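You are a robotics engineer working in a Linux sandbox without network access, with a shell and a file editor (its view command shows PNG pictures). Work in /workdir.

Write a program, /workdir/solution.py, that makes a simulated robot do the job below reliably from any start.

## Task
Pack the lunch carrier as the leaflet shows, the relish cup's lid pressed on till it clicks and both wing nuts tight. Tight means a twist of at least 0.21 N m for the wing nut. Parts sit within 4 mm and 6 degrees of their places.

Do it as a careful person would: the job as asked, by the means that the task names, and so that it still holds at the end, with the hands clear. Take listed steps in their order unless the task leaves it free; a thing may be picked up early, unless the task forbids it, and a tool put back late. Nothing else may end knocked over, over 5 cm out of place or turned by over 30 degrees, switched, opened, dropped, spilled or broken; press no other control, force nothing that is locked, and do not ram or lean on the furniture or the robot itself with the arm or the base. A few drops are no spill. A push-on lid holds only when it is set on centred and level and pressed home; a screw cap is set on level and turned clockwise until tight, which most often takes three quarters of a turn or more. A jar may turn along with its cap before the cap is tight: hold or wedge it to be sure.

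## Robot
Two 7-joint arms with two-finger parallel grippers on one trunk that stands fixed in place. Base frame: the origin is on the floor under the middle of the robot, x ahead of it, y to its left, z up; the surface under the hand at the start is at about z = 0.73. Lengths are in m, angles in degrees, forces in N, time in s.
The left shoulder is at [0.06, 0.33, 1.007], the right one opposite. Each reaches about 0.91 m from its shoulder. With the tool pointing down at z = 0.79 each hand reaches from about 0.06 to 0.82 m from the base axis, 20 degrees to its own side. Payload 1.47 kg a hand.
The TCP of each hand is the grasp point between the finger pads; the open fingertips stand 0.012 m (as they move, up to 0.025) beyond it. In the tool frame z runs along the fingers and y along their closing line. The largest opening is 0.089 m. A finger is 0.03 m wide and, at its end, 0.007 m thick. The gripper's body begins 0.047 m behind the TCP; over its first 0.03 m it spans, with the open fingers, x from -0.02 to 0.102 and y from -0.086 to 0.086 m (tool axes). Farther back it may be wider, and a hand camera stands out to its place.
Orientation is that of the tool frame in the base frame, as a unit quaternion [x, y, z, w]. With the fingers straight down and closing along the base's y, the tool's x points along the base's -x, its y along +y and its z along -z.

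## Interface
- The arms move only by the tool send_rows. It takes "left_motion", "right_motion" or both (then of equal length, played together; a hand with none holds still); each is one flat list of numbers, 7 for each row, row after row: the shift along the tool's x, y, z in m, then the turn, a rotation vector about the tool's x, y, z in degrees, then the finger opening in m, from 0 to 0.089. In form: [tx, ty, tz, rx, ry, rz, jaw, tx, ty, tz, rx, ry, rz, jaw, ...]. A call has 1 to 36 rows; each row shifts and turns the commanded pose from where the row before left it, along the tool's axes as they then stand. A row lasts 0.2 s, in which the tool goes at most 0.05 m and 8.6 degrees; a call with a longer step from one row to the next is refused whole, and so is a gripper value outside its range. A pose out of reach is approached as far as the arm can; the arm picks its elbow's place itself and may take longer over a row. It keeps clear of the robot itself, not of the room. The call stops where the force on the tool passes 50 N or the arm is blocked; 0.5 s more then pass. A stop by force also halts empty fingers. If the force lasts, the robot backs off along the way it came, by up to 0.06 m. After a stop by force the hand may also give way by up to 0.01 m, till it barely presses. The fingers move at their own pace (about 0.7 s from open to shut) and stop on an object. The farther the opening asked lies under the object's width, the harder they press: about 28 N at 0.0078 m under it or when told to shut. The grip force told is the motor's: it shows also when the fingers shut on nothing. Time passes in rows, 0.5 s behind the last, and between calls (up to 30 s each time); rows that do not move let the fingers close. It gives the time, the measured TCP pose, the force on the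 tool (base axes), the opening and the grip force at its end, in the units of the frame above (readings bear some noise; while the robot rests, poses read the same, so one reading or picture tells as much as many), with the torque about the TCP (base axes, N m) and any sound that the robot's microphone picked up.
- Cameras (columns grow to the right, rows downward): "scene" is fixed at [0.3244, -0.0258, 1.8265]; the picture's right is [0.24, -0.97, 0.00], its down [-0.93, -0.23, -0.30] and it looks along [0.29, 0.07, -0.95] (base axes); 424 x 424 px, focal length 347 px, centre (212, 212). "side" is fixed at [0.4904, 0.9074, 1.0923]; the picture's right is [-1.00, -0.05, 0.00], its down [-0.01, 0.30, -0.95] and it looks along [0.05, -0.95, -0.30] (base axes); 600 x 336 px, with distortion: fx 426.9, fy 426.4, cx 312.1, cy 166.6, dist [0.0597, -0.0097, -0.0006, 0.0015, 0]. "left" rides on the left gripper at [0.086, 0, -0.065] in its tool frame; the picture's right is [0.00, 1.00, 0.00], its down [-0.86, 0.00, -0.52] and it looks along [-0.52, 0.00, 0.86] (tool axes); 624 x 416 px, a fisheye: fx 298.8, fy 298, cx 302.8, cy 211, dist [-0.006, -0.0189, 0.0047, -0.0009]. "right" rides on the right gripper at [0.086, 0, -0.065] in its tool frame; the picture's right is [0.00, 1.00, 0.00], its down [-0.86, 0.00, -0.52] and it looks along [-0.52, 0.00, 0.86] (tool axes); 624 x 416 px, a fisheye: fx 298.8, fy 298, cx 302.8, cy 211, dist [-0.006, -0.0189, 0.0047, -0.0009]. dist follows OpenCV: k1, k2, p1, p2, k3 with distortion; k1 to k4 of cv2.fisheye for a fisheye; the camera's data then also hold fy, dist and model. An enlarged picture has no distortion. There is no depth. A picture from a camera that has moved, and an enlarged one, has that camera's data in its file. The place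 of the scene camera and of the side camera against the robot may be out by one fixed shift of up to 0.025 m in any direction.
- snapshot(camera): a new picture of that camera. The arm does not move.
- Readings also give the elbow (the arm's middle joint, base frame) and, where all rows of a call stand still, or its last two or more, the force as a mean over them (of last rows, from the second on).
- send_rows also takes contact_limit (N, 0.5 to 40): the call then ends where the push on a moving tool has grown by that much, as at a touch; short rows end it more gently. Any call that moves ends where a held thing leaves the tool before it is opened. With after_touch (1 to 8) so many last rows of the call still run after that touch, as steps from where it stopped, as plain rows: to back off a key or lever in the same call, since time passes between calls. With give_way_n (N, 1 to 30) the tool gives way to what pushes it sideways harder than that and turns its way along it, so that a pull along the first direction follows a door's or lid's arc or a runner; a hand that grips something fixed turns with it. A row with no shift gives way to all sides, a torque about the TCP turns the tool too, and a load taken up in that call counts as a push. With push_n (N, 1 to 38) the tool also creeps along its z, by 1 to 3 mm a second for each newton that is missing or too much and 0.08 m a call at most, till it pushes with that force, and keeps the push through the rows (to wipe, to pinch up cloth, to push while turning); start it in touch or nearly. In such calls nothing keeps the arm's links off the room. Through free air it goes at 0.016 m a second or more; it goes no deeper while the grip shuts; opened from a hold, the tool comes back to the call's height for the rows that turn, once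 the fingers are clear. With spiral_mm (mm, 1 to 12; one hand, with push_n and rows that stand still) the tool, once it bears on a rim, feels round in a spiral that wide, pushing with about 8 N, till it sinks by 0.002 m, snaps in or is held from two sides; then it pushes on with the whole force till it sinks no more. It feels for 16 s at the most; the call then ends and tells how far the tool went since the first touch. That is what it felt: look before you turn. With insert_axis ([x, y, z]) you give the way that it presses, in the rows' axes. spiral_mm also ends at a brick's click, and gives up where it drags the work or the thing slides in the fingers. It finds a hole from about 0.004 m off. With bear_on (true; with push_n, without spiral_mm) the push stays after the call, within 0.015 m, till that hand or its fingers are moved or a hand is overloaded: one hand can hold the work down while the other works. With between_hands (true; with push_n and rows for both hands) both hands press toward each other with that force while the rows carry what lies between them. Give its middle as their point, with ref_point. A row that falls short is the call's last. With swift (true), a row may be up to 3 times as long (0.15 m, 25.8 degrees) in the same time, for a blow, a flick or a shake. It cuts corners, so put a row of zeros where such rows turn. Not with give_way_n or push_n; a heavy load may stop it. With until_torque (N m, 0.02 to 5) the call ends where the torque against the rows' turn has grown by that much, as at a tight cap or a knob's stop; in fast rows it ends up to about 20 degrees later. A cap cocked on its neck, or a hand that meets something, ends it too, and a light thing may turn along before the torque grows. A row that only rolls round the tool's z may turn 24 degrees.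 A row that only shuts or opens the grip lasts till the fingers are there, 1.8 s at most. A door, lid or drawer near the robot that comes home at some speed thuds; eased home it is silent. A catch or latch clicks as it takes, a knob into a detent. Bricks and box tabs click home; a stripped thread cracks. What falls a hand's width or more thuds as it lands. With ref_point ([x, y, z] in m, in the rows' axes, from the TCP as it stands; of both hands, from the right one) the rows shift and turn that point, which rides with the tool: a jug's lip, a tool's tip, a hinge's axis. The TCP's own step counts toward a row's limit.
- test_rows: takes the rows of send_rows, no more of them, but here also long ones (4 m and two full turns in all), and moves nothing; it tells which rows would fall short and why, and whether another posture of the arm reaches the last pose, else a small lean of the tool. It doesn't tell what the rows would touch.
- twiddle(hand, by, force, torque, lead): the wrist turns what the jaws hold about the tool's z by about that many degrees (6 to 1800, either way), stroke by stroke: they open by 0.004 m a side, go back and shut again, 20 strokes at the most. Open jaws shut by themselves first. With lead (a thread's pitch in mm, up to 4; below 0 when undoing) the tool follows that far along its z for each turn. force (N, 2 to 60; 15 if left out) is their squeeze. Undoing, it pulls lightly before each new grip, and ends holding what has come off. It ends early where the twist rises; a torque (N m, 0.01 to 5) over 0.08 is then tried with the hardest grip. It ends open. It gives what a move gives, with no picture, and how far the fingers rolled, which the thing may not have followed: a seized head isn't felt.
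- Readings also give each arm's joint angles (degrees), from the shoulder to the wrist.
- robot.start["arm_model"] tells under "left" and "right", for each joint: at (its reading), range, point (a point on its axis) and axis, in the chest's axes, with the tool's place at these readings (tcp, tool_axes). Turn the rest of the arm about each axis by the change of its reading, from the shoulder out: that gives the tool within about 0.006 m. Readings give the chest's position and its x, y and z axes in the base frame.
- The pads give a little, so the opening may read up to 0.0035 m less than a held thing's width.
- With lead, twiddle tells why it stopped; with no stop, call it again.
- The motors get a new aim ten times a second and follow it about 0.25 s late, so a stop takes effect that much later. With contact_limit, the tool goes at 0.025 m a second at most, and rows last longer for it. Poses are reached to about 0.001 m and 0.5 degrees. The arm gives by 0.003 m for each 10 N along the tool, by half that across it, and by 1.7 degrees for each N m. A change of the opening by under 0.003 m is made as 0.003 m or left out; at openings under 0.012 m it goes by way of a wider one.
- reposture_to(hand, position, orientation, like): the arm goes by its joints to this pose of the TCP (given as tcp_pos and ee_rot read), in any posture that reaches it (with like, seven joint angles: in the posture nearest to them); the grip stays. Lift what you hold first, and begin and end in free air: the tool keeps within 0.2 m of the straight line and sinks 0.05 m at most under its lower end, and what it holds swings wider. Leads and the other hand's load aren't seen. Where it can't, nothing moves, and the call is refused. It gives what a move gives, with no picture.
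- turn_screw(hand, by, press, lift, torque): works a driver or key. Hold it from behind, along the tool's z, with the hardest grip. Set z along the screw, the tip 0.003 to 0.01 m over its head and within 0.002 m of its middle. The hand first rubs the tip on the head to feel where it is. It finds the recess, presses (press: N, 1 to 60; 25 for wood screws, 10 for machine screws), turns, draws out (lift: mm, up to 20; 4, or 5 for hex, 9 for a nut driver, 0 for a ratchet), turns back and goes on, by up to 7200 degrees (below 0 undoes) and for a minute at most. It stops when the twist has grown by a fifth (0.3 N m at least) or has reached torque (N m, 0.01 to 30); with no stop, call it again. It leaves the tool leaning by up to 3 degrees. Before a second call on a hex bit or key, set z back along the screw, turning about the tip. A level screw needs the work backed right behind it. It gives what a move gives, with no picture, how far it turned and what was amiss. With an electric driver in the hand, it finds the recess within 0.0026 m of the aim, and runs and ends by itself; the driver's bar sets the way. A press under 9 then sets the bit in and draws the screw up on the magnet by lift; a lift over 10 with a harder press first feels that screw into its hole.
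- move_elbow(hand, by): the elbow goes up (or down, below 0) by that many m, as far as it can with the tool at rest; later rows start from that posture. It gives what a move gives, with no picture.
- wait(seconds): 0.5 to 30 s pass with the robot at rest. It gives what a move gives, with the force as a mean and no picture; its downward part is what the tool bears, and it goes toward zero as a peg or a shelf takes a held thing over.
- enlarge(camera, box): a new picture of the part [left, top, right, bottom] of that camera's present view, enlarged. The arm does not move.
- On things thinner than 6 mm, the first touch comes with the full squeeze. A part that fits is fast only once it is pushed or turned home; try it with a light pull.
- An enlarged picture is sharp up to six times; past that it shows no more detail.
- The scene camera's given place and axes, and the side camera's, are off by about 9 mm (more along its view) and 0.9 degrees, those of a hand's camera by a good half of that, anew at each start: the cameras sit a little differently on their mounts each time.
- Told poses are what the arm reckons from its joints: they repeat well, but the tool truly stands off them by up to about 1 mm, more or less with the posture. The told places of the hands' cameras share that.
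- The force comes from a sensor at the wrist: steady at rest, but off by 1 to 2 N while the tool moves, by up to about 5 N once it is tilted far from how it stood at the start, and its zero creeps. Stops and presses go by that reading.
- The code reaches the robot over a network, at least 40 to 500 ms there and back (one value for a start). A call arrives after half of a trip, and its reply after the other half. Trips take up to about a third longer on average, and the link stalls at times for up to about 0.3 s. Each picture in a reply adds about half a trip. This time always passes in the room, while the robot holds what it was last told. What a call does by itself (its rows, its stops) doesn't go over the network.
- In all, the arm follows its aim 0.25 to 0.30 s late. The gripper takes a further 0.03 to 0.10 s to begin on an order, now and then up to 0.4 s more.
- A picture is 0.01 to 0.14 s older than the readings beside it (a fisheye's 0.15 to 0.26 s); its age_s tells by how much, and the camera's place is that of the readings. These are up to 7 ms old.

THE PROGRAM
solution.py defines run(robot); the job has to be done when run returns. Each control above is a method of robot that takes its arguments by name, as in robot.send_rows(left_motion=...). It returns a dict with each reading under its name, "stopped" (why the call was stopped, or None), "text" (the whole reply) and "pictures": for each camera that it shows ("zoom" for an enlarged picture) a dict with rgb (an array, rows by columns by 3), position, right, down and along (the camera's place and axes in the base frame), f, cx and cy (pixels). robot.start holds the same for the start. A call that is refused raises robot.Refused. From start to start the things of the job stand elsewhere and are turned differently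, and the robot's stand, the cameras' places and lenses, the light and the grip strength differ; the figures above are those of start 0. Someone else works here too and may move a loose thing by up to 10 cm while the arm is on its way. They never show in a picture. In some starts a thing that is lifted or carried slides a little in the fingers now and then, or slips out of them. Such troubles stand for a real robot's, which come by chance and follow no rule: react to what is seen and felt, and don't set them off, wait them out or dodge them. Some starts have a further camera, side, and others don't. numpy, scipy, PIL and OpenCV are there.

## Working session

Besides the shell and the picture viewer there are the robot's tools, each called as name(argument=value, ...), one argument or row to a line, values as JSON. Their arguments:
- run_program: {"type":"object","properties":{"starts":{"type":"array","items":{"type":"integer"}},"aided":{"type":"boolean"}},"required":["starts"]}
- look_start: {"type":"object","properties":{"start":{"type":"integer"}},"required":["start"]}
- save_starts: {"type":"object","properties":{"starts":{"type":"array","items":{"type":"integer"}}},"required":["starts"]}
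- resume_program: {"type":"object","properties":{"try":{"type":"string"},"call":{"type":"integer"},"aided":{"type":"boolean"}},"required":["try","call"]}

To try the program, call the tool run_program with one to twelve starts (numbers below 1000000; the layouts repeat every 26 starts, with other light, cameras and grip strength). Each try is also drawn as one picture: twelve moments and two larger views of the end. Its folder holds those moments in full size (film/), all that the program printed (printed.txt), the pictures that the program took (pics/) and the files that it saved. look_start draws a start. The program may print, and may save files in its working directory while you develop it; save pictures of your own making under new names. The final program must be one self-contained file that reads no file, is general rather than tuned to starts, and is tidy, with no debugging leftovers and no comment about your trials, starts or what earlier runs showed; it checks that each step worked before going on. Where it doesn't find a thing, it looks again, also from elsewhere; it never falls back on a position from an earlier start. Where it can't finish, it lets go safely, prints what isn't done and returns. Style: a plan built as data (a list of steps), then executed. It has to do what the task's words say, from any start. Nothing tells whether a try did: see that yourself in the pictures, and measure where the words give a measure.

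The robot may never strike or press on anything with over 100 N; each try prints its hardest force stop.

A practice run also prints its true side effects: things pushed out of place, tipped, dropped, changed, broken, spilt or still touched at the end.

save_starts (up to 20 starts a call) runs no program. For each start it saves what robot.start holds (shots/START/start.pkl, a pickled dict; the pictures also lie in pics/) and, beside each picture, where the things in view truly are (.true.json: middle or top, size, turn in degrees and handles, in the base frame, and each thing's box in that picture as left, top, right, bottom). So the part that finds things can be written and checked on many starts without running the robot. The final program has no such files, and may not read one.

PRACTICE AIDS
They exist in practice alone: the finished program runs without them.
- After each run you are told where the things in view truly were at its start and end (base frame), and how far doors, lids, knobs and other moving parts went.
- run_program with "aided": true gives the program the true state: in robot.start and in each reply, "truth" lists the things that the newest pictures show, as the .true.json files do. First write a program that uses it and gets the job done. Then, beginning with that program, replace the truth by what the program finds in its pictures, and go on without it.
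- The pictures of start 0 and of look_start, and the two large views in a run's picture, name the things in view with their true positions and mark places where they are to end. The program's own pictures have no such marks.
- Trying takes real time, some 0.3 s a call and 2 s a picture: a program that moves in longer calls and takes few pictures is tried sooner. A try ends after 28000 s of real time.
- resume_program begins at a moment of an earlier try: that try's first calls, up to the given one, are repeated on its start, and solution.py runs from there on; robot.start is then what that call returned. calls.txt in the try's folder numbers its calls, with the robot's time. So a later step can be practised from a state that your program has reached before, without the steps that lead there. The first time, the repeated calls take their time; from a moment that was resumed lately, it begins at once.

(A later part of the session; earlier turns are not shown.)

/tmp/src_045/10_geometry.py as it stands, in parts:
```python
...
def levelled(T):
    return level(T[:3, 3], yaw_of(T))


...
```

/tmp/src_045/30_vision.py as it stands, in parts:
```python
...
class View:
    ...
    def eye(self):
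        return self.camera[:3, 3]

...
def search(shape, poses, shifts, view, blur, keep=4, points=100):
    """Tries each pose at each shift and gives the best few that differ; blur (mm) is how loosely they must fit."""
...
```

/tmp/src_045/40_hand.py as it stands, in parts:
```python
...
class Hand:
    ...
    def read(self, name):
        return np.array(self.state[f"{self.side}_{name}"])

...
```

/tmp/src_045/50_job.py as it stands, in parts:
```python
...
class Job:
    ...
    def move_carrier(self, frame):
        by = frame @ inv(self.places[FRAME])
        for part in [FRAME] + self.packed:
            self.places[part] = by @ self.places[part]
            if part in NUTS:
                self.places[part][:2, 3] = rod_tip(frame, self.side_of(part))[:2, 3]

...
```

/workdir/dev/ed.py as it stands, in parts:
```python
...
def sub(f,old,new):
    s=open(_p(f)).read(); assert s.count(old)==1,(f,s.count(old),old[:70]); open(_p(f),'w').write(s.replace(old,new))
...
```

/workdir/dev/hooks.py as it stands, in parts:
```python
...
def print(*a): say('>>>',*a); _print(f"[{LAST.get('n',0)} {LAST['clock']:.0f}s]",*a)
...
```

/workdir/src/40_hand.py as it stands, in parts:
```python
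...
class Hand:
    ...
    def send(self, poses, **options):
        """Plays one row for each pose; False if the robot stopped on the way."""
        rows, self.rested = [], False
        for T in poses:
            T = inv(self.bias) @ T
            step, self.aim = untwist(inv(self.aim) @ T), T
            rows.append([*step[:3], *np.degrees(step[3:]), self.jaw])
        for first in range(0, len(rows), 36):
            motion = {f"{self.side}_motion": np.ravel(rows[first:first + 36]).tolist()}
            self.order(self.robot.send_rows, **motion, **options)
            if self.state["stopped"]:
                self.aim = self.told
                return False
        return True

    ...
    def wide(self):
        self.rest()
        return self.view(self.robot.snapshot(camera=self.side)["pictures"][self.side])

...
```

View /workdir/runs/045_start171/film.png

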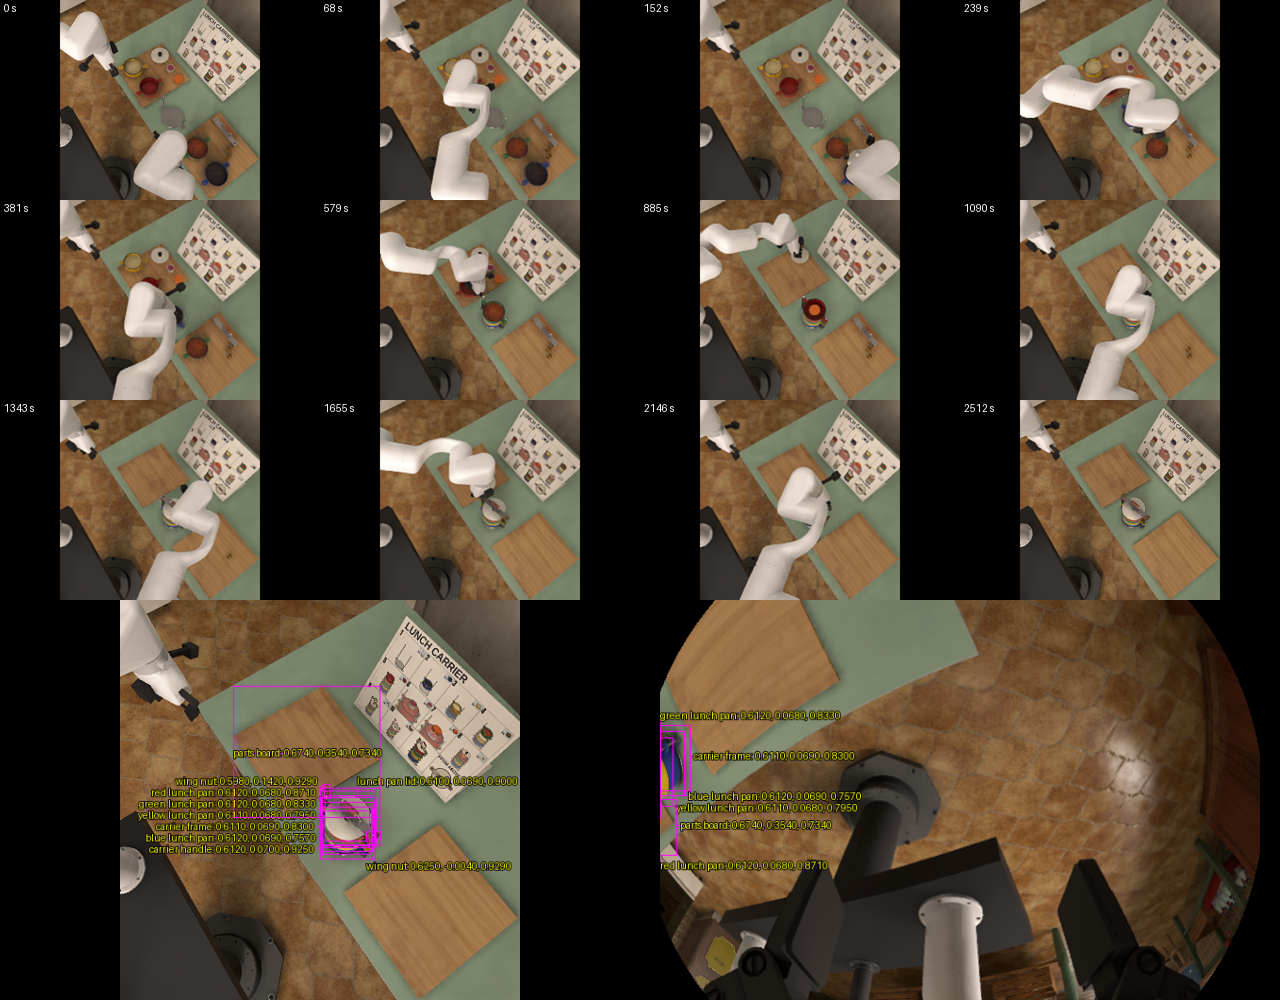

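```bash
cd /workdir; cat runs/045_start171/printed.txt | tail -12; cat runs/045_start171/calls.txt | awk '{print $1,$2,$4}' | awk '$1>1030 && $1<1260' | tr '\n' ';' | sed 's/send_rows/S/g; s/enlarge/E/g; s/snapshot/P/g; s/wait/w/g'; echo; ls runs/045_start171/pics | sort -n | grep png | tail -230 | tr '\n' ' '; cat runs/045_start171/pics/997_zoom.json; cat dev/mont.py; cat src/30_vision.py
```

```text
Could not set the pan lid on the red pan: the left arm was stopped: stopped in row 26 (left hand): the held thing left the tool; the commanded pose is now the measured one.
Could not set the pan lid on the red pan: the left arm was stopped: stopped in row 7 (left hand): the held thing left the tool; the commanded pose is now the measured one.
Could not tighten the first wing nut: the fingers do not lie on the wings of the first wing nut.
Could not look over the table and find the frame: the carrier is nowhere to be seen.
Could not look over the table and find the frame: the carrier is nowhere to be seen.
Could not look over the table and find the frame: the carrier is nowhere to be seen.
Could not look over the table and find the frame: the carrier is nowhere to be seen.
Could not look over the table and find the frame: the carrier is nowhere to be seen.
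Could not look over the table and find the frame: the carrier is nowhere to be seen.
Could not look over the table and find the frame: the carrier is nowhere to be seen.
Could not look over the table and find the frame: the carrier is nowhere to be seen.
Not done: tighten the first wing nut.
1031 1698.5 S;1032 1699.6 S;1033 1705.0 S;1034 1706.0 S;1035 1707.5 S;1036 1710.0 S;1037 1711.2 w;1038 1712.2 w;1039 1712.3 E;1040 1714.1 S;1041 1715.2 w;1042 1716.7 S;1043 1717.8 w;1044 1719.6 S;1045 1720.6 S;1046 1726.8 S;1047 1727.9 S;1048 1729.1 S;1049 1731.5 S;1050 1732.7 w;1051 1733.7 w;1052 1733.8 E;1053 1735.4 S;1054 1736.5 w;1055 1737.6 w;1056 1739.0 S;1057 1740.1 w;1058 1741.2 w;1059 1742.6 S;1060 1743.7 w;1061 1745.5 S;1062 1746.6 S;1063 1750.8 S;1064 1751.8 S;1065 1753.0 S;1066 1755.5 S;1067 1756.6 w;1068 1757.7 w;1069 1757.8 E;1070 1759.5 S;1071 1760.6 w;1072 1761.7 w;1073 1763.2 S;1074 1764.2 w;1075 1766.1 S;1076 1767.1 S;1077 1772.5 S;1078 1773.5 S;1079 1774.8 S;1080 1777.3 S;1081 1778.4 w;1082 1779.5 w;1083 1780.6 w;1084 1781.7 w;1085 1782.8 w;1086 1782.9 E;1087 1784.5 S;1088 1785.7 w;1089 1787.2 S;1090 1788.3 w;1091 1790.1 S;1092 1791.1 S;1093 1795.8 S;1094 1797.0 S;1095 1798.2 S;1096 1800.7 S;1097 1801.8 w;1098 1802.9 w;1099 1803.0 E;1100 1804.5 S;1101 1805.6 w;1102 1806.7 w;1103 1808.2 S;1104 1809.2 w;1105 1811.1 S;1106 1812.5 S;1107 1817.7 S;1108 1818.7 S;1109 1819.9 S;1110 1824.6 S;1111 1825.4 S;1112 1826.5 w;1113 1826.8 P;1114 1827.4 E;1115 1835.2 S;1116 1836.2 S;1117 1840.3 reposture_to;1118 1841.4 S;1119 1842.2 S;1120 1847.0 S;1121 1848.0 S;1122 1849.1 w;1123 1850.2 w;1124 1850.3 E;1125 1854.6 S;1126 1856.0 S;1127 1860.5 S;1128 1861.6 w;1129 1864.1 S;1130 1864.9 S;1131 1865.8 S;1132 1866.6 S;1133 1867.4 S;1134 1868.2 S;1135 1868.3 E;1136 1869.9 S;1137 1871.0 w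;1138 1872.1 w;1139 1873.5 S;1140 1874.7 w;1141 1876.1 S;1142 1877.2 w;1143 1879.0 S;1144 1880.0 S;1145 1881.1 S;1146 1882.1 S;1147 1883.1 S;1148 1884.1 S;1149 1885.2 S;1150 1886.2 S;1151 1887.4 S;1152 1888.7 S;1153 1891.9 S;1154 1896.3 S;1155 1897.2 S;1156 1899.4 S;1157 1900.2 S;1158 1901.3 w;1159 1901.5 P;1160 1902.1 E;1161 1911.5 S;1162 1913.0 move_elbow;1163 1913.9 S;1164 1918.5 S;1165 1919.5 S;1166 1920.6 w;1167 1920.7 E;1168 1925.4 S;1169 1926.8 S;1170 1931.3 S;1171 1932.4 w;1172 1933.5 w;1173 1935.4 S;1174 1936.2 S;1175 1937.1 S;1176 1937.9 S;1177 1938.7 S;1178 1939.5 S;1179 1940.4 S;1180 1940.5 E;1181 1942.3 S;1182 1943.4 w;1183 1944.5 w;1184 1946.3 S;1185 1947.3 S;1186 1948.3 S;1187 1949.4 S;1188 1950.4 S;1189 1951.4 S;1190 1952.5 S;1191 1953.5 S;1192 1954.5 S;1193 1955.5 S;1194 1956.6 S;1195 1957.6 S;1196 1958.6 S;1197 1959.7 S;1198 1960.9 S;1199 1964.1 S;1200 1969.0 S;1201 1969.8 S;1202 1973.1 S;1203 1973.9 S;1204 1975.0 w;1205 1975.1 P;1206 1975.8 E;1207 1985.0 S;1208 1985.8 S;1209 1990.4 S;1210 1991.5 S;1211 1992.6 w;1212 1993.7 w;1213 1993.8 E;1214 2002.0 S;1215 2003.5 S;1216 2004.9 S;1217 2009.3 S;1218 2010.4 w;1219 2012.1 S;1220 2012.9 S;1221 2013.7 S;1222 2014.5 S;1223 2015.4 S;1224 2016.2 S;1225 2016.3 E;1226 2018.1 S;1227 2019.2 w;1228 2020.6 S;1229 2021.7 w;1230 2022.8 w;1231 2024.6 S;1232 2025.6 S;1233 2026.7 w;1234 2029.6 S;1235 2030.7 w;1236 2031.8 w;1237 2032.8 S;1238 2035.7 S;1239 2040.3 S;1240 2041.1 S;1241 2049.2 S;1242 2052.6 S;1243 2053.4 S;1244 2054.5 w;1245 2054.6 P;1246 2057.5 S;1247 2058.3 S;1248 2061.3 S;1249 2062.2 S;1250 2063.3 w;1251 2063.4 P;1252 2066.9 S;1253 2067.7 S;1254 2068.8 w;1255 2068.9 P;1256 2069.5 E;1257 2070.9 E;1258 2073.6 S;1259 2074.4 S;
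554_zoom.png 558_zoom.png 562_zoom.png 569_zoom.png 576_left.png 577_zoom.png 578_zoom.png 584_right.png 588_right.png 589_zoom.png 597_zoom.png 601_zoom.png 608_zoom.png 614_left.png 615_zoom.png 616_zoom.png 622_right.png 627_right.png 628_zoom.png 635_zoom.png 639_zoom.png 646_zoom.png 650_zoom.png 654_zoom.png 655_zoom.png 671_zoom.png 680_zoom.png 684_zoom.png 688_zoom.png 692_zoom.png 698_zoom.png 703_zoom.png 707_zoom.png 711_zoom.png 720_zoom.png 726_zoom.png 731_right.png 732_zoom.png 733_zoom.png 738_zoom.png 743_zoom.png 751_zoom.png 758_zoom.png 763_zoom.png 767_zoom.png 776_zoom.png 783_zoom.png 784_zoom.png 796_zoom.png 807_zoom.png 819_zoom.png 832_zoom.png 846_zoom.png 857_zoom.png 872_zoom.png 886_zoom.png 898_zoom.png 912_zoom.png 926_zoom.png 940_zoom.png 954_right.png 955_zoom.png 960_zoom.png 964_zoom.png 973_zoom.png 981_zoom.png 986_zoom.png 990_zoom.png 997_zoom.png 1005_zoom.png 1006_zoom.png 1018_zoom.png 1030_zoom.png 1045_zoom.png 1060_zoom.png 1074_zoom.png 1088_zoom.png 1101_zoom.png 1114_zoom.png 1132_zoom.png 1149_zoom.png 1162_zoom.png 1176_left.png 1177_zoom.png 1188_zoom.png 1199_zoom.png 1223_right.png 1224_zoom.png 1231_zoom.png 1245_zoom.png 1270_left.png 1271_zoom.png 1278_zoom.png 1290_zoom.png 1311_left.png 1317_right.png 1321_right.png 1322_zoom.png 1323_zoom.png 1327_right.png 1328_zoom.png 1329_zoom.png 1333_right.png 1334_zoom.png 1335_zoom.png 1339_right.png 1340_zoom.png 1341_zoom.png 1345_right.png 1346_zoom.png 1347_zoom.png 1354_left.png 1361_right.png 1365_right.png 1366_zoom.png 1367_zoom.png 1371_right.png 1372_zoom.png 1373_zoom.png 1377_right.png 1378_zoom.png 1379_zoom.png 1384_right.png 1385_zoom.png 1386_zoom.png 1390_right.png 1391_zoom.png 1392_zoom.png 1398_left.png 1405_right.png 1409_right.png 1410_zoom.png 1411_zoom.png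 1415_right.png 1416_zoom.png 1417_zoom.png 1421_right.png 1422_zoom.png 1423_zoom.png 1427_right.png 1428_zoom.png 1429_zoom.png 1433_right.png 1434_zoom.png 1435_zoom.png 1442_left.png 1449_right.png 1453_right.png 1454_zoom.png 1455_zoom.png 1459_right.png 1460_zoom.png 1461_zoom.png 1465_right.png 1466_zoom.png 1467_zoom.png 1472_right.png 1473_zoom.png 1474_zoom.png 1478_right.png 1479_zoom.png 1480_zoom.png 1487_left.png 1494_right.png 1498_right.png 1499_zoom.png 1500_zoom.png 1504_right.png 1505_zoom.png 1506_zoom.png 1510_right.png 1511_zoom.png 1512_zoom.png 1516_right.png 1517_zoom.png 1518_zoom.png 1522_right.png 1523_zoom.png 1524_zoom.png 1532_left.png 1539_right.png 1543_right.png 1544_zoom.png 1545_zoom.png 1549_right.png 1550_zoom.png 1551_zoom.png 1555_right.png 1556_zoom.png 1557_zoom.png 1562_right.png 1563_zoom.png 1564_zoom.png 1568_right.png 1569_zoom.png 1570_zoom.png 1576_left.png 1583_right.png 1587_right.png 1588_zoom.png 1589_zoom.png 1593_right.png 1594_zoom.png 1595_zoom.png 1599_right.png 1600_zoom.png 1601_zoom.png 1605_right.png 1606_zoom.png 1607_zoom.png 1611_right.png 1612_zoom.png 1613_zoom.png 1620_left.png 1627_right.png 1631_right.png 1632_zoom.png 1633_zoom.png 1637_right.png 1638_zoom.png 1639_zoom.png 1643_right.png 1644_zoom.png 1645_zoom.png 1649_right.png 1650_zoom.png 1651_zoom.png 1655_right.png 1657_zoom.png 1658_zoom.png {"position": [0.5214, 0.1709, 0.8988], "right": [0.3983, 0.9171, -0.0133], "down": [-0.4759, 0.219, 0.8518], "along": [0.7842, -0.333, 0.5236], "f": 1366.6, "cx": 290.4, "cy": 529.5, "age_s": 0.164}import sys
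from PIL import Image, ImageDraw
cols=int(sys.argv[1]); sc=float(sys.argv[2])
ims=[]
for f in sys.argv[3:]:
    im=Image.open(f).convert('RGB')
    if sc!=1: im=im.resize((int(im.width*sc),int(im.height*sc)),Image.LANCZOS)
    ImageDraw.Draw(im).text((3,im.height-12),'/'.join(f.split('/')[-2:]),fill=(255,255,0)); ims.append(im)
w=max(i.width for i in ims);h=max(i.height for i in ims)
M=Image.new('RGB',(w*cols,h*((len(ims)+cols-1)//cols)))
for k,im in enumerate(ims): M.paste(im,((k%cols)*w,(k//cols)*h))
M.save('/tmp/m.png')


# ---------------------------------------------------------------- pictures and model fitting

def sample(image, pixels):
    flat_pixels = np.clip(pixels.reshape(-1, 2), -9, 9999).astype(np.float32)
    count = len(flat_pixels)
    rows = np.resize(flat_pixels, (count // 1024 + 1, 1024, 2))
    values = cv2.remap(image, rows, None, cv2.INTER_LINEAR, borderMode=cv2.BORDER_REPLICATE)
    return values.reshape(-1, *image.shape[2:])[:count].reshape(*pixels.shape[:-1], *image.shape[2:])


def edge_field(image, blur):
    """Edge directions as doubled angles, of length near 1 on clear edges and near 0 elsewhere."""
    image = cv2.GaussianBlur(image, (0, 0), max(0.5, blur / 2))
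    gx, gy = (cv2.Sobel(image, cv2.CV_32F, *d, scale=1 / 8) for d in ((1, 0), (0, 1)))
    xx, yy, xy = (cv2.GaussianBlur(v.sum(2), (0, 0), blur) for v in (gx * gx, gy * gy, gx * gy))
    return np.dstack([xx - yy, 2 * xy]) / (xx + yy + 9 / max(1, blur) ** 1.5)[..., None]


def doubled(n):
    return np.stack([n[..., 0] ** 2 - n[..., 1] ** 2, 2 * n[..., 0] * n[..., 1]], -1)


def peaks(scores, count, apart):
    """The (row, column) of the highest few peaks of a map."""
    scores, found = scores.copy(), []
    for _ in range(count):
        row, column = np.unravel_index(scores.argmax(), scores.shape)
        found.append((row, column))
        cv2.circle(scores, (int(column), int(row)), apart, -9, -1)
    return found


class View:
    """A hand camera's picture, with the poses of the tool and the camera when it was taken."""

    def __init__(self, picture, mount, opening):
        axes = Rotation.from_matrix(np.c_[picture["right"], picture["down"], picture["along"]]).as_matrix()
        self.tool = pose(picture["position"], axes) @ inv(CAMERA_MOUNT)
        self.camera = self.tool @ mount
        self.opening = opening
        self.rgb = picture["rgb"]
        self.focal = np.array([picture["f"], picture.get("fy", picture["f"])])
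        self.centre = np.array([picture["cx"], picture["cy"]]) - 0.5
        self.lens = picture["dist"] if picture.get("model") == "fisheye" else None
        self.size = np.array(self.rgb.shape[1::-1])
        self.image = cv2.GaussianBlur(16 * np.sqrt(self.rgb.astype(np.float32) + 4), (0, 0), 0.8)
        self.fields, self.screens = {}, []

    @property
    def eye(self):
        return self.camera[:3, 3]

    def project(self, points):
        p = carry(inv(self.camera), points)
        if self.lens is None:
            return self.centre + self.focal * p[..., :2] / np.maximum(p[..., 2:], 1e-4)
        r = np.linalg.norm(p[..., :2], axis=-1, keepdims=True) + 1e-12
        a = np.arctan2(r, p[..., 2:])
        bent = a * np.polyval([*self.lens[::-1], 1], np.minimum(a, 1.5) ** 2)
        return self.centre + self.focal * p[..., :2] / r * bent

    def scale(self, point):
        """Pixels for each metre at a point."""
        return self.focal[0] / np.linalg.norm(point - self.eye)

    def inside(self, pixels, border=3):
        return ((pixels > border) & (pixels < self.size - border)).all(-1)

    def behind_hand(self, points):
        back = inv(self.tool)
        solids = finger_solids(self.opening, 0.5) + BODY_SOLIDS[:2]
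        return hidden(solids, carry(back, self.eye), carry(back, points))

    def clear(self, points, own=None):
        """Which points are in the picture, and behind neither the hand nor a screen (shape, pose) other than own."""
        keep = self.inside(self.project(points)) & ~self.behind_hand(points)
        for shape, at in self.screens:
            if shape is not own:
                keep &= ~hidden(shape.solids, carry(inv(at), self.eye), carry(inv(at), points))
        return keep

    def normals(self, outline):
        pixels = self.project(outline[..., :3])
        along = unit(self.project(outline[..., :3] + 1e-4 * outline[..., 3:]) - pixels)
        return pixels, along[..., ::-1] * (1, -1)

    def colour(self, points):
        """The middle colour of those points that are in sight, or None."""
        points = points[self.clear(points)]
        return np.median(sample(self.rgb, self.project(points)), axis=0) if len(points) > 2 else None

    def field(self, blur):
        blur = round(2 * max(blur, 0.5)) / 2
        if blur not in self.fields:
            self.fields[blur] = edge_field(self.image, blur)
        return self.fields[blur]

    def agreement(self, outline, blur):
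        """For each outline point, how well the picture has an edge along it (1 at best, 0 by chance)."""
        pixels, n = self.normals(outline)
        return (sample(self.field(blur), pixels) * doubled(n)).sum(-1) * self.inside(pixels)

    def edges(self, outline, reach):
        """The clearest near edge across each outline point: its pixel, the normal, and whether there is one."""
        pixels, n = self.normals(outline)
        steps = span(reach + 1, 0.5)
        across = pixels[:, None] + steps[:, None] * n[:, None]
        profile = sum(sample(self.image, across + k * n[:, None, ::-1] * (1, -1)) for k in (-1.5, 0, 1.5)) / 3
        slope = np.linalg.norm(profile[:, 2:] - profile[:, :-2], axis=2)
        before, here, after, steps = slope[:, :-2], slope[:, 1:-1], slope[:, 2:], steps[2:-2]
        merit = np.where((here >= before) & (here > after) & (here > 2), np.sqrt(here), 0)
        merit = merit * np.exp(-(steps / reach) ** 2)
        best = np.arange(len(outline)), merit.argmax(1)
        bend = np.minimum(before[best] - 2 * here[best] + after[best], -1e-6)
        offset = steps[best[1]] + np.clip(0.25 * (before[best] - after[best]) / bend, -0.5, 0.5)
        return pixels + offset[:, None] * n, n, (merit[best] > 0) & self.inside(pixels)


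def solve(misses, x, sigma, soft):
    """Robust Gauss-Newton: makes misses(x) (pixels) small, while x stays within about sigma of zero."""
    for _ in range(5):
        r = misses(x)
        slopes = np.column_stack([(misses(x + 1e-6 * e) - r) / 1e-6 for e in np.eye(len(x))])
        weighted = slopes.T / (1 + (r / soft) ** 2)
        x = x - np.linalg.solve(weighted @ slopes + np.diag(sigma ** -2.0), weighted @ r + x * sigma ** -2.0)
    return x


def seen_outline(shape, T, view):
    outline = shape.outline(carry(inv(T), view.eye))
    return outline[view.clear(carry(T, outline[:, :3]), shape)]


def match(shape, T, views):
    """How well the views show the shape at T: near 1 if they do, near 0 if not."""
    parts = [v.agreement(placed(T, seen_outline(shape, T, v)), 1) for v in views]
    values = np.concatenate(parts)
    return values.sum() / max(len(values), 30)


def refine(shape, guess, views, sigma, reaches=(2.0, 1.2, 0.7, 0.4)):
    """Draws a pose onto the edges in the views; reaches are the search widths in mm, round by round."""
    x = np.zeros(6)
    for reach in reaches:
        T, marks = guess @ twist(x), []
        for view in views:
            outline = seen_outline(shape, T, view)
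            if len(outline) > 5:
                width = max(2.0, reach * MM * view.scale(carry(T, outline[:, :3].mean(0))))
                pixels, n, found = view.edges(placed(T, outline), width)
                marks.append((view, outline[found, :3], pixels[found], n[found]))
        if not marks:
            break

        def misses(v):
            at = guess @ twist(v)
            return np.concatenate([((w.project(carry(at, p)) - q) * n).sum(1) for w, p, q, n in marks])

        x = solve(misses, x, sigma, max(0.7, width / 4))
    return guess @ twist(x)


def search(shape, poses, shifts, view, blur, keep=4, points=100):
    """Tries each pose at each shift and gives the best few that differ; blur (mm) is how loosely they must fit."""
    found = []
    for T in poses:
        middle = shifted(T, shifts.mean(0))
        outline = shape.outline(carry(inv(middle), view.eye))
        if np.ptp(shifts, axis=0).max() < 0.05:
            outline = seen_outline(shape, middle, view)
        if len(outline) < 8:
            continue
        outline = placed(T, outline[np.linspace(0, len(outline) - 1, min(points, len(outline))).astype(int)])
        width = blur * MM * view.scale(outline[:, :3].mean(0) + shifts.mean(0))
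        scores = view.agreement(outline + np.c_[shifts, 0 * shifts][:, None], width).mean(1)
        for _ in range(keep):
            i = scores.argmax()
            found.append((scores[i], shifted(T, shifts[i])))
            scores[np.linalg.norm(shifts - shifts[i], axis=1) < 4 * blur * MM] = -1
    best = []
    for _, T in sorted(found, key=lambda f: -f[0]):
        if all(gap(T, B)[0] > 3 * blur * MM or gap(T, B)[1] > 25 for B in best):
            best.append(T)
        if len(best) == keep:
            break
    return best


def find_mount(views):
    """The camera's true place on the hand, from the fingers in its pictures; and how well they fit."""
    outlines = [placed(view.tool, finger_outline(view.opening)) for view in views]
    offset = np.zeros(3)
    for half, step in ((24 * MM, 3 * MM), (3 * MM, 0.75 * MM)):
        shifts = offset + grid(*[span(half, step)] * 3)
        scores = 0
        for view, outline in zip(views, outlines):
            view.camera = view.tool @ CAMERA_MOUNT
            moves = np.c_[shifts @ view.tool[:3, :3].T, 0 * shifts][:, None]
            scores = scores + view.agreement(outline - moves, 0.5 * step * view.scale(view.tool[:3, 3])).mean(1)
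        offset = shifts[np.argmax(scores)]
    x, rough = np.zeros(6), shifted(CAMERA_MOUNT, offset)

    def misses(v):
        for view in views:
            view.camera = view.tool @ rough @ twist(v)
        return np.concatenate([((view.project(outline[:, :3]) - q) * n).sum(1) * found
                               for view, outline, (q, n, found) in zip(views, outlines, marks)])

    for reach in (8, 5, 3, 2):
        for view in views:
            view.camera = view.tool @ rough @ twist(x)
        marks = [view.edges(outline, reach) for view, outline in zip(views, outlines)]
        x = solve(misses, x, leeway(10, 10, 0.6, 0.6), max(0.7, reach / 4))
    found = np.concatenate([m[2] for m in marks])
    return rough @ twist(x), np.mean(found & (np.abs(misses(x)) < 0.8))
```

```bash
cd /workdir; P=runs/045_start171/pics; python dev/mont.py 4 0.6 $P/1188_zoom.png $P/1199_zoom.png $P/1224_zoom.png $P/1231_zoom.png $P/1245_zoom.png $P/1271_zoom.png $P/1278_zoom.png $P/1290_zoom.png $P/1321_right.png $P/1322_zoom.png $P/1323_zoom.png $P/1328_zoom.png; cp /tmp/m.png /tmp/m1.png; ls runs/045_start178/pics | sort -n | grep png | tail -230 | head -110 | tr '\n' ' '
```

```text
585_left.png 592_right.png 596_right.png 602_left.png 606_left.png 612_zoom.png 616_zoom.png 621_zoom.png 625_zoom.png 631_zoom.png 635_zoom.png 639_zoom.png 648_zoom.png 654_zoom.png 661_zoom.png 665_zoom.png 669_zoom.png 673_zoom.png 680_zoom.png 684_zoom.png 688_zoom.png 698_zoom.png 705_zoom.png 709_zoom.png 713_zoom.png 720_zoom.png 725_zoom.png 729_zoom.png 730_zoom.png 738_zoom.png 744_zoom.png 747_zoom.png 753_zoom.png 757_zoom.png 761_zoom.png 762_zoom.png 774_zoom.png 782_zoom.png 800_zoom.png 801_zoom.png 808_zoom.png 812_zoom.png 818_zoom.png 823_zoom.png 826_zoom.png 827_zoom.png 837_zoom.png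 843_zoom.png 847_zoom.png 852_zoom.png 856_zoom.png 863_zoom.png 867_zoom.png 871_zoom.png 880_zoom.png 886_zoom.png 890_right.png 891_zoom.png 892_zoom.png 896_zoom.png 900_zoom.png 907_zoom.png 915_left.png 922_right.png 926_right.png 927_zoom.png 928_zoom.png 929_zoom.png 930_zoom.png 931_zoom.png 933_zoom.png 934_zoom.png 938_right.png 939_zoom.png 940_zoom.png 945_zoom.png 949_zoom.png 956_zoom.png 962_zoom.png 966_zoom.png 969_zoom.png 988_zoom.png 993_zoom.png 994_zoom.png 1006_zoom.png 1021_zoom.png 1035_zoom.png 1051_zoom.png 1072_zoom.png 1088_zoom.png 1106_zoom.png 1124_zoom.png 1140_zoom.png 1157_zoom.png 1174_zoom.png 1193_zoom.png 1210_right.png 1211_zoom.png 1216_zoom.png 1220_zoom.png 1227_zoom.png 1235_zoom.png 1240_zoom.png 1243_zoom.png 1255_zoom.png 1265_zoom.png 1277_zoom.png 1285_zoom.png 1291_zoom.png 1298_zoom.png 
```

View /tmp/m1.png

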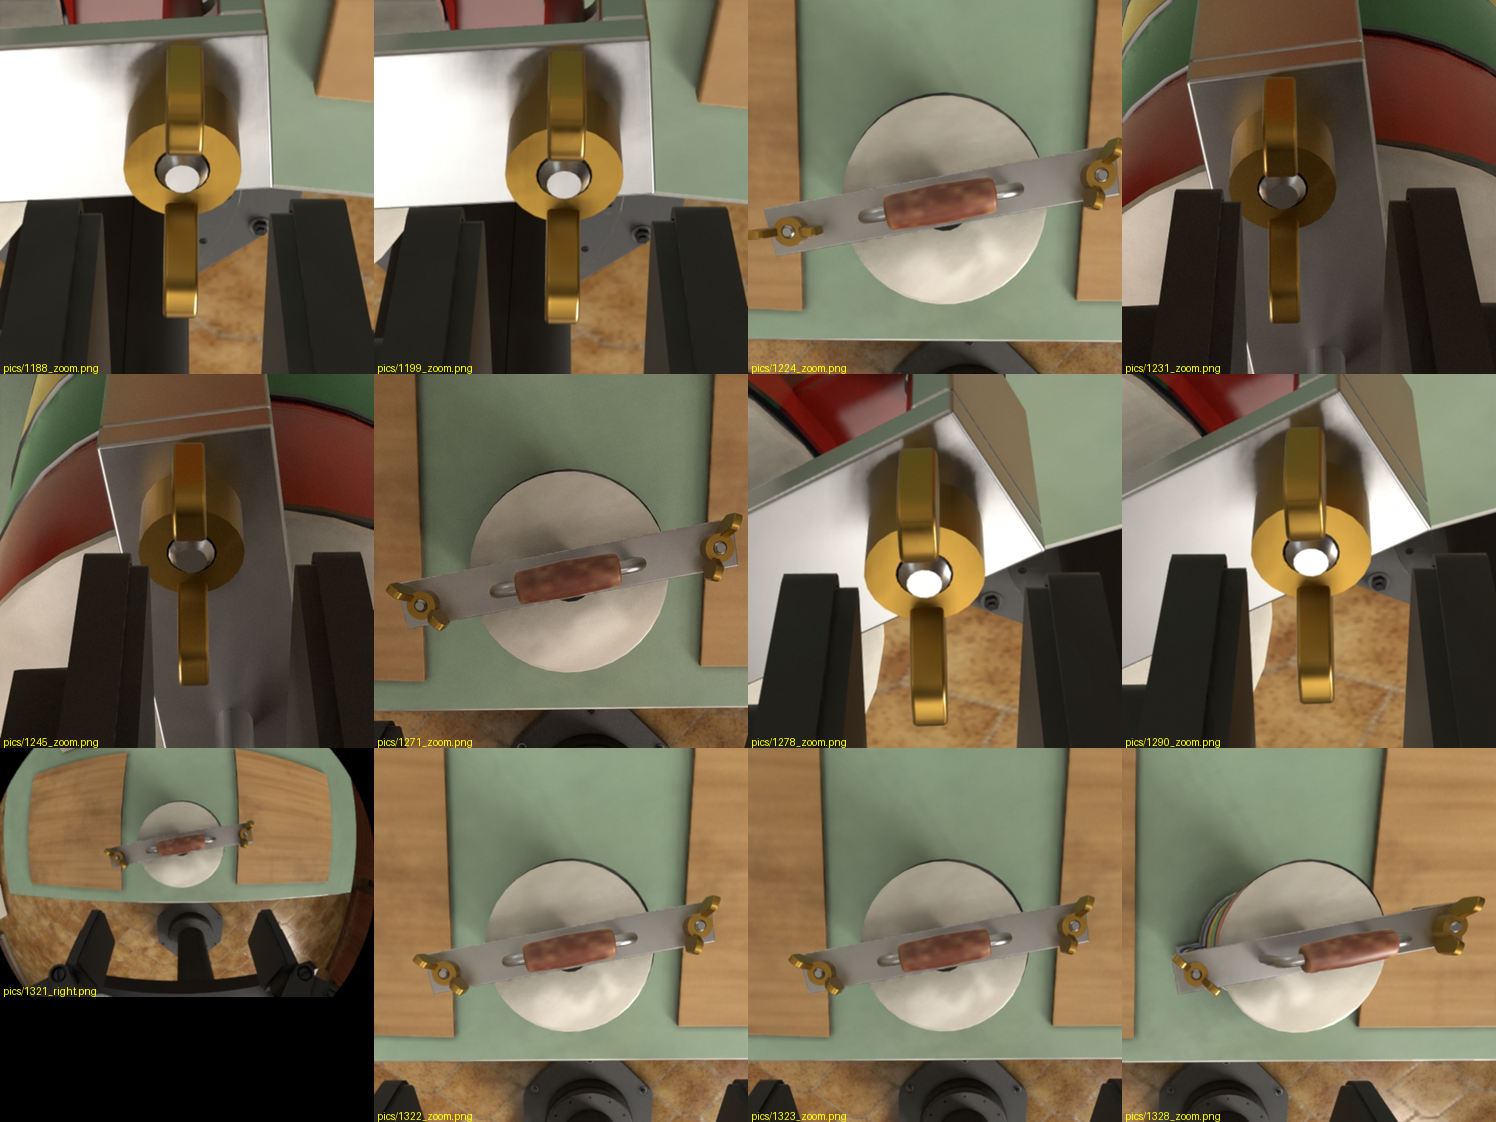

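```bash
cd /workdir; sed -n 1,130p src/10_geometry.py; cat > /tmp/t2.py <<'E'
exec(open('/workdir/dev/lib.py').read())
import base64,zlib,re
for run in ['043_start167','043_start157','043_start153','043_start158','043_start160']:
    for f in sorted(glob.glob(f'/workdir/runs/{run}/ck_*.txt'),key=lambda f:int(re.search(r'ck_(\d+)',f).group(1))):
        ns={}; exec(open(f).read(),ns); d=pickle.loads(zlib.decompress(base64.b64decode(ns['CK'])))
        F=d['places'].get('frame')
        if F is not None: print(f.split('/')[-1][3:-4],'%.0e'%np.abs(F[:3,:3].T@F[:3,:3]-np.eye(3)).max(),end=' | ')
    print('\n')
E
python /tmp/t2.py
```

```text
"""Packs the lunch carrier: four pans, the closed relish cup, the pan lid, the handle and two tight wing nuts.

Parts are found by fitting their outlines to the hand cameras' pictures. PLAN, at the end, lists the steps. Each
checks its own result; after a slip or any other trouble the table is looked over again and the step is repeated.
"""
import contextlib
import functools
import itertools
import re
from dataclasses import dataclass, replace

import cv2
import numpy as np
from scipy.spatial.transform import Rotation

MM = 0.001
X, Y, Z = np.eye(3)


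# ---------------------------------------------------------------- geometry

def unit(v):
    return np.asarray(v, float) / (np.linalg.norm(v, axis=-1, keepdims=True) + 1e-12)


def rot(axis, degrees):
    return Rotation.from_rotvec(unit(axis) * degrees, degrees=True).as_matrix()


def pose(place=(0, 0, 0), axes=np.eye(3)):
    T = np.eye(4)
    T[:3, :3], T[:3, 3] = axes, place
    return T


def turn(axis, degrees):
    return pose(axes=rot(axis, degrees))


def inv(T):
    return pose(-T[:3, :3].T @ T[:3, 3], T[:3, :3].T)


def carry(T, points):
    return np.asarray(points, float) @ T[:3, :3].T + T[:3, 3]


def shifted(T, by):
    return pose(by) @ T


def twist(v):
    return pose(v[:3], Rotation.from_rotvec(v[3:]).as_matrix())


def untwist(T):
    return np.r_[T[:3, 3], Rotation.from_matrix(T[:3, :3]).as_rotvec()]


def gap(A, B):
    """Distance (m) and angle (degrees) between two poses."""
    v = untwist(inv(A) @ B)
    return np.linalg.norm(v[:3]), np.degrees(np.linalg.norm(v[3:]))


def angle_between(a, b):
    return np.degrees(np.arccos(np.clip(unit(a) @ unit(b), -1, 1)))


def wrap(degrees, period=360):
    return (degrees + period / 2) % period - period / 2


def yaw_of(T):
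    return np.degrees(np.arctan2(T[1, 0], T[0, 0]))


def tilt_of(T):
    return np.degrees(np.arccos(np.clip(T[2, 2], -1, 1)))


def level(place, yaw):
    return pose(place, rot(Z, yaw))


def levelled(T):
    return level(T[:3, 3], yaw_of(T))


def flat(v):
    return np.array([v[0], v[1], 0.0])


def blend(A, B, share):
    v = untwist(inv(A) @ B)
    return A @ twist(v * share)


def leeway(shift, rise, tilt, yaw):
    """How far a fit may leave its guess, in mm and degrees of the thing's own axes."""
    return np.r_[np.array([shift, shift, rise]) * MM, np.radians([tilt, tilt, yaw])] + 1e-7


def grid(*axes):
    return np.stack(np.meshgrid(*axes, indexing="ij"), -1).reshape(-1, len(axes))


def span(half, step):
    n = int(round(half / step))
    return np.arange(-n, n + 1) * step


class Convex:
    """A convex solid: the points with normals @ point <= offsets."""

    def __init__(self, normals, offsets):
        self.normals, self.offsets = normals, offsets

    def blocks(self, eye, points):
        rays = points - eye
        rates = rays @ self.normals.T + 1e-12
        cuts = (self.offsets - self.normals @ eye) / rates
        enter, leave = np.where(rates < 0, cuts, 0).max(1), np.where(rates > 0, cuts, 1).min(1)
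        return (np.minimum(leave, 1) - np.maximum(enter, 0)) * np.linalg.norm(rays, axis=1) > 0.4 * MM


class Box(Convex):
    """A solid box, given by its ranges in mm."""

    def __init__(self, x, y, z):
23 1e-15 | 66 3e-15 | 112 5e-15 | 164 1e-14 | 233 4e-14 | 272 4e-14 | 312 4e-14 | 331 4e-14 | 348 4e-14 | 376 4e-14 | 444 4e-14 | 504 4e-14 | 531 3e-13 | 581 3e-13 | 653 7e-13 | 699 1e-12 | 728 1e-12 | 738 1e-12 | 771 1e-11 | 827 2e-11 | 904 2e-11 | 923 2e-10 | 944 2e-09 | 1004 2e-09 | 1034 4e-09 | 1153 4e-08 | 1449 2e-03 | 1466 2e-02 | 1528 2e-01 | 1567 2e-01 | 1610 2e-01 | 1652 2e-01 | 1695 2e-01 | 1738 2e-01 | 1780 2e-01 | 1822 2e-01 | 1864 2e-01 | 

24 1e-15 | 51 2e-15 | 69 2e-14 | 120 4e-14 | 166 8e-14 | 209 2e-13 | 256 3e-13 | 289 3e-13 | 320 3e-13 | 336 3e-13 | 341 3e-13 | 374 3e-13 | 423 6e-13 | 473 6e-13 | 499 6e-12 | 588 1e-11 | 744 1e-10 | 787 1e-10 | 805 9e-10 | 848 9e-10 | 867 8e-09 | 909 8e-09 | 929 7e-08 | 974 7e-08 | 993 7e-07 | 1036 7e-07 | 1054 6e-06 | 1097 6e-06 | 1115 5e-05 | 1161 5e-05 | 1180 5e-04 | 1223 5e-04 | 1242 4e-03 | 

24 1e-15 | 71 3e-15 | 119 5e-15 | 166 1e-14 | 213 2e-14 | 249 2e-14 | 288 2e-14 | 303 2e-14 | 308 2e-14 | 341 2e-14 | 354 4e-14 | 370 4e-13 | 418 8e-13 | 467 2e-12 | 659 1e-11 | 706 1e-11 | 732 1e-10 | 751 1e-10 | 777 1e-09 | 843 2e-09 | 869 2e-08 | 896 2e-08 | 913 2e-07 | 999 4e-07 | 1140 3e-06 | 1178 3e-05 | 1314 2e-03 | 1348 2e-02 | 

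24 1e-15 | 70 2e-15 | 123 4e-15 | 145 8e-15 | 162 8e-14 | 213 2e-13 | 260 3e-13 | 295 3e-13 | 330 3e-13 | 346 3e-13 | 372 3e-13 | 409 3e-13 | 459 6e-13 | 506 1e-12 | 707 1e-11 | 762 2e-11 | 887 2e-10 | 932 2e-09 | 977 2e-08 | 

24 7e-15 | 74 3e-14 | 128 6e-14 | 180 2e-13 | 237 9e-13 | 274 9e-13 | 311 9e-13 | 331 9e-13 | 382 9e-13 | 424 9e-13 | 484 4e-12 | 532 7e-12 | 734 7e-11 | 783 1e-10 | 976 1e-09 | 1012 1e-08 | 1078 1e-07 | 1114 9e-07 | 
```

```bash
cd /workdir; python - <<'E'
exec(open('/workdir/dev/ed.py').read())
sub('50_job.py','''            self.places[part] = by @ self.places[part]
''','''            self.places[part] = levelled(by @ self.places[part])
''')
E
ls runs/045_start178/pics | sort -n | grep png | head -135 | tr '\n' ' '; echo;  ls runs/045_start157/pics | sort -n | grep png | tail -150 | tr '\n' ' '
```

```text
000_left.png 000_right.png 000_scene.png 000_side.png 005_zoom.png 010_left.png 018_zoom.png 023_right.png 028_right.png 029_zoom.png 034_zoom.png 039_zoom.png 045_zoom.png 049_zoom.png 056_zoom.png 062_zoom.png 067_zoom.png 072_zoom.png 079_zoom.png 087_zoom.png 094_zoom.png 099_zoom.png 105_zoom.png 109_zoom.png 116_zoom.png 121_zoom.png 125_zoom.png 136_zoom.png 143_zoom.png 147_zoom.png 152_zoom.png 157_zoom.png 161_zoom.png 167_zoom.png 174_left.png 181_right.png 186_right.png 187_zoom.png 188_zoom.png 192_right.png 199_left.png 203_left.png 211_right.png 215_right.png 222_zoom.png 226_zoom.png 232_zoom.png 237_left.png 244_right.png 248_right.png 249_zoom.png 250_zoom.png 255_right.png 261_left.png 265_left.png 272_right.png 276_right.png 283_zoom.png 287_zoom.png 292_zoom.png 299_left.png 305_right.png 310_right.png 311_zoom.png 312_zoom.png 316_right.png 322_left.png 327_left.png 333_right.png 337_right.png 344_zoom.png 348_zoom.png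 353_zoom.png 360_left.png 366_right.png 370_right.png 371_zoom.png 372_zoom.png 377_right.png 383_left.png 387_left.png 393_right.png 398_right.png 404_zoom.png 408_zoom.png 412_zoom.png 419_left.png 425_right.png 429_right.png 430_zoom.png 431_zoom.png 435_right.png 442_left.png 446_left.png 453_right.png 461_right.png 467_zoom.png 471_zoom.png 476_zoom.png 483_left.png 489_right.png 493_right.png 494_zoom.png 495_zoom.png 499_right.png 506_left.png 510_left.png 517_right.png 521_right.png 527_left.png 532_left.png 538_right.png 544_zoom.png 548_zoom.png 553_zoom.png 558_left.png 565_right.png 569_right.png 570_zoom.png 571_zoom.png 575_right.png 581_left.png 585_left.png 592_right.png 596_right.png 602_left.png 606_left.png 612_zoom.png 616_zoom.png 621_zoom.png 625_zoom.png 631_zoom.png 635_zoom.png 639_zoom.png 648_zoom.png 
416_zoom.png 420_zoom.png 421_zoom.png 431_zoom.png 437_zoom.png 441_zoom.png 446_zoom.png 450_zoom.png 457_zoom.png 461_zoom.png 465_zoom.png 473_zoom.png 480_zoom.png 484_right.png 485_zoom.png 486_zoom.png 487_zoom.png 488_zoom.png 493_zoom.png 497_zoom.png 513_left.png 520_right.png 525_right.png 526_zoom.png 530_right.png 531_zoom.png 532_zoom.png 533_zoom.png 534_zoom.png 535_zoom.png 536_zoom.png 537_zoom.png 538_zoom.png 539_zoom.png 540_zoom.png 546_left.png 547_zoom.png 548_zoom.png 549_zoom.png 551_zoom.png 552_zoom.png 553_zoom.png 554_zoom.png 555_zoom.png 556_zoom.png 557_zoom.png 562_left.png 563_zoom.png 564_zoom.png 565_zoom.png 566_zoom.png 567_zoom.png 568_zoom.png 576_right.png 577_zoom.png 578_zoom.png 579_zoom.png 580_zoom.png 581_zoom.png 582_zoom.png 587_zoom.png 590_zoom.png 603_left.png 610_right.png 614_right.png 615_zoom.png 620_right.png 621_zoom.png 622_zoom.png 623_zoom.png 624_zoom.png 625_zoom.png 626_zoom.png 627_zoom.png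 633_zoom.png 636_zoom.png 648_left.png 655_right.png 659_right.png 660_zoom.png 665_right.png 666_zoom.png 667_zoom.png 668_zoom.png 669_zoom.png 670_zoom.png 671_zoom.png 672_zoom.png 677_zoom.png 683_zoom.png 695_left.png 702_right.png 706_right.png 707_zoom.png 712_right.png 713_zoom.png 714_zoom.png 715_zoom.png 716_zoom.png 717_zoom.png 718_zoom.png 719_zoom.png 724_zoom.png 729_zoom.png 741_left.png 748_right.png 752_right.png 753_zoom.png 757_right.png 758_zoom.png 759_zoom.png 760_zoom.png 761_zoom.png 762_zoom.png 764_zoom.png 765_zoom.png 771_zoom.png 776_zoom.png 787_left.png 793_right.png 798_right.png 799_zoom.png 804_right.png 805_zoom.png 806_zoom.png 807_zoom.png 808_zoom.png 809_zoom.png 810_zoom.png 811_zoom.png 816_zoom.png 820_zoom.png 835_left.png 842_right.png 846_right.png 847_zoom.png 851_right.png 852_zoom.png 853_zoom.png 854_zoom.png 855_zoom.png 856_zoom.png 857_zoom.png 858_zoom.png 863_zoom.png 867_zoom.png 880_left.png 887_right.png 891_right.png 892_zoom.png 
```

View /workdir/runs/045_start178/film.png

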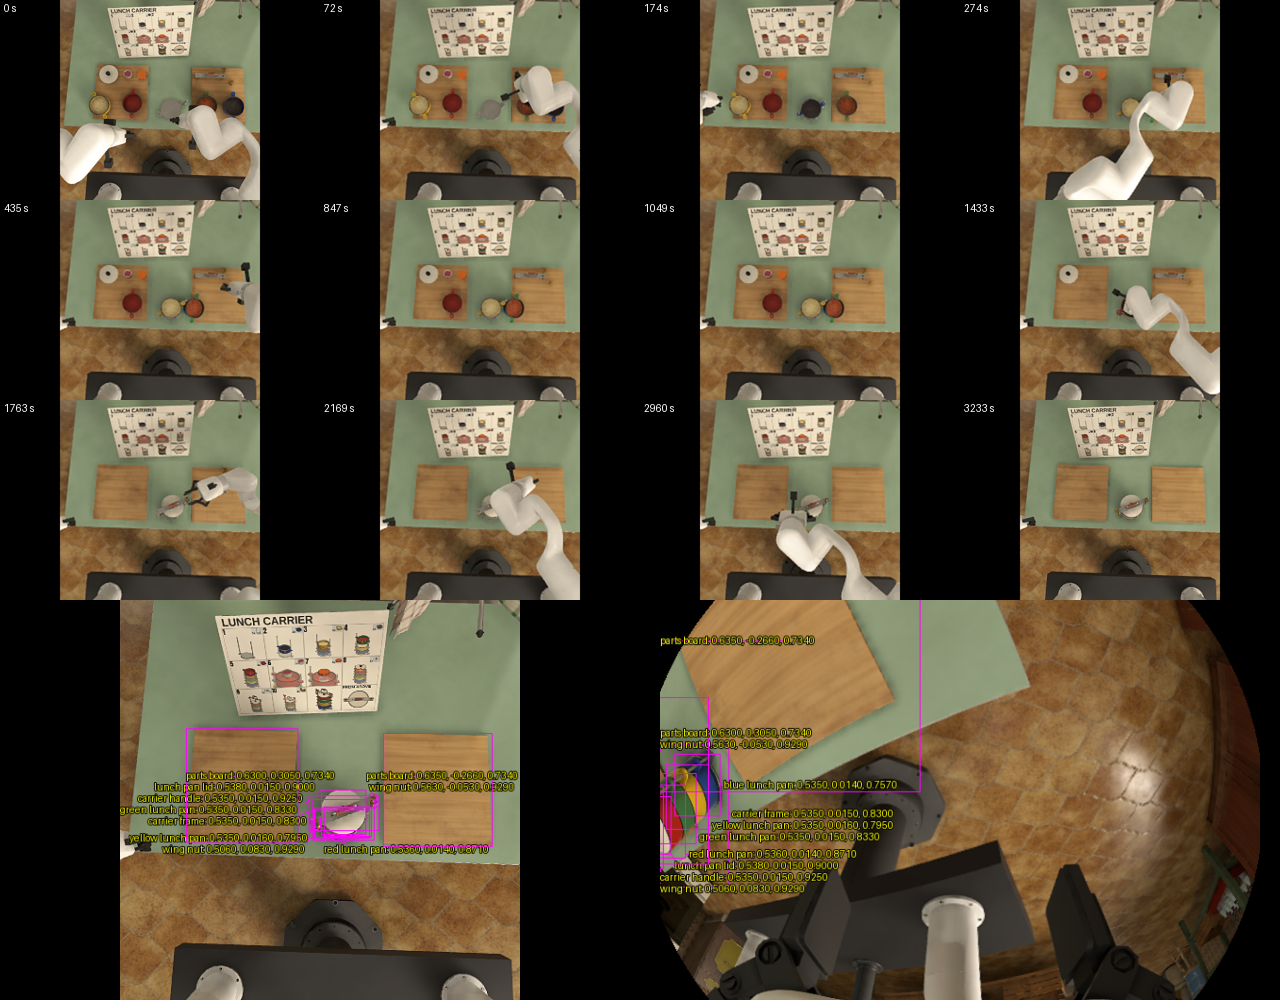

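```bash
cd /workdir; P=runs/045_start178/pics; python dev/mont.py 4 0.6 $P/181_right.png $P/186_right.png $P/187_zoom.png $P/192_right.png $P/203_left.png $P/211_right.png $P/215_right.png $P/232_zoom.png $P/292_zoom.png $P/606_left.png $P/621_zoom.png $P/625_zoom.png; cp /tmp/m.png /tmp/m1.png; P=runs/045_start157/pics; python dev/mont.py 4 0.6 $P/485_zoom.png $P/486_zoom.png $P/497_zoom.png $P/530_right.png $P/531_zoom.png $P/577_zoom.png $P/587_zoom.png $P/590_zoom.png $P/636_zoom.png $P/683_zoom.png $P/820_zoom.png $P/867_zoom.png; cp /tmp/m.png /tmp/m2.png
```

```text
(no output)
```

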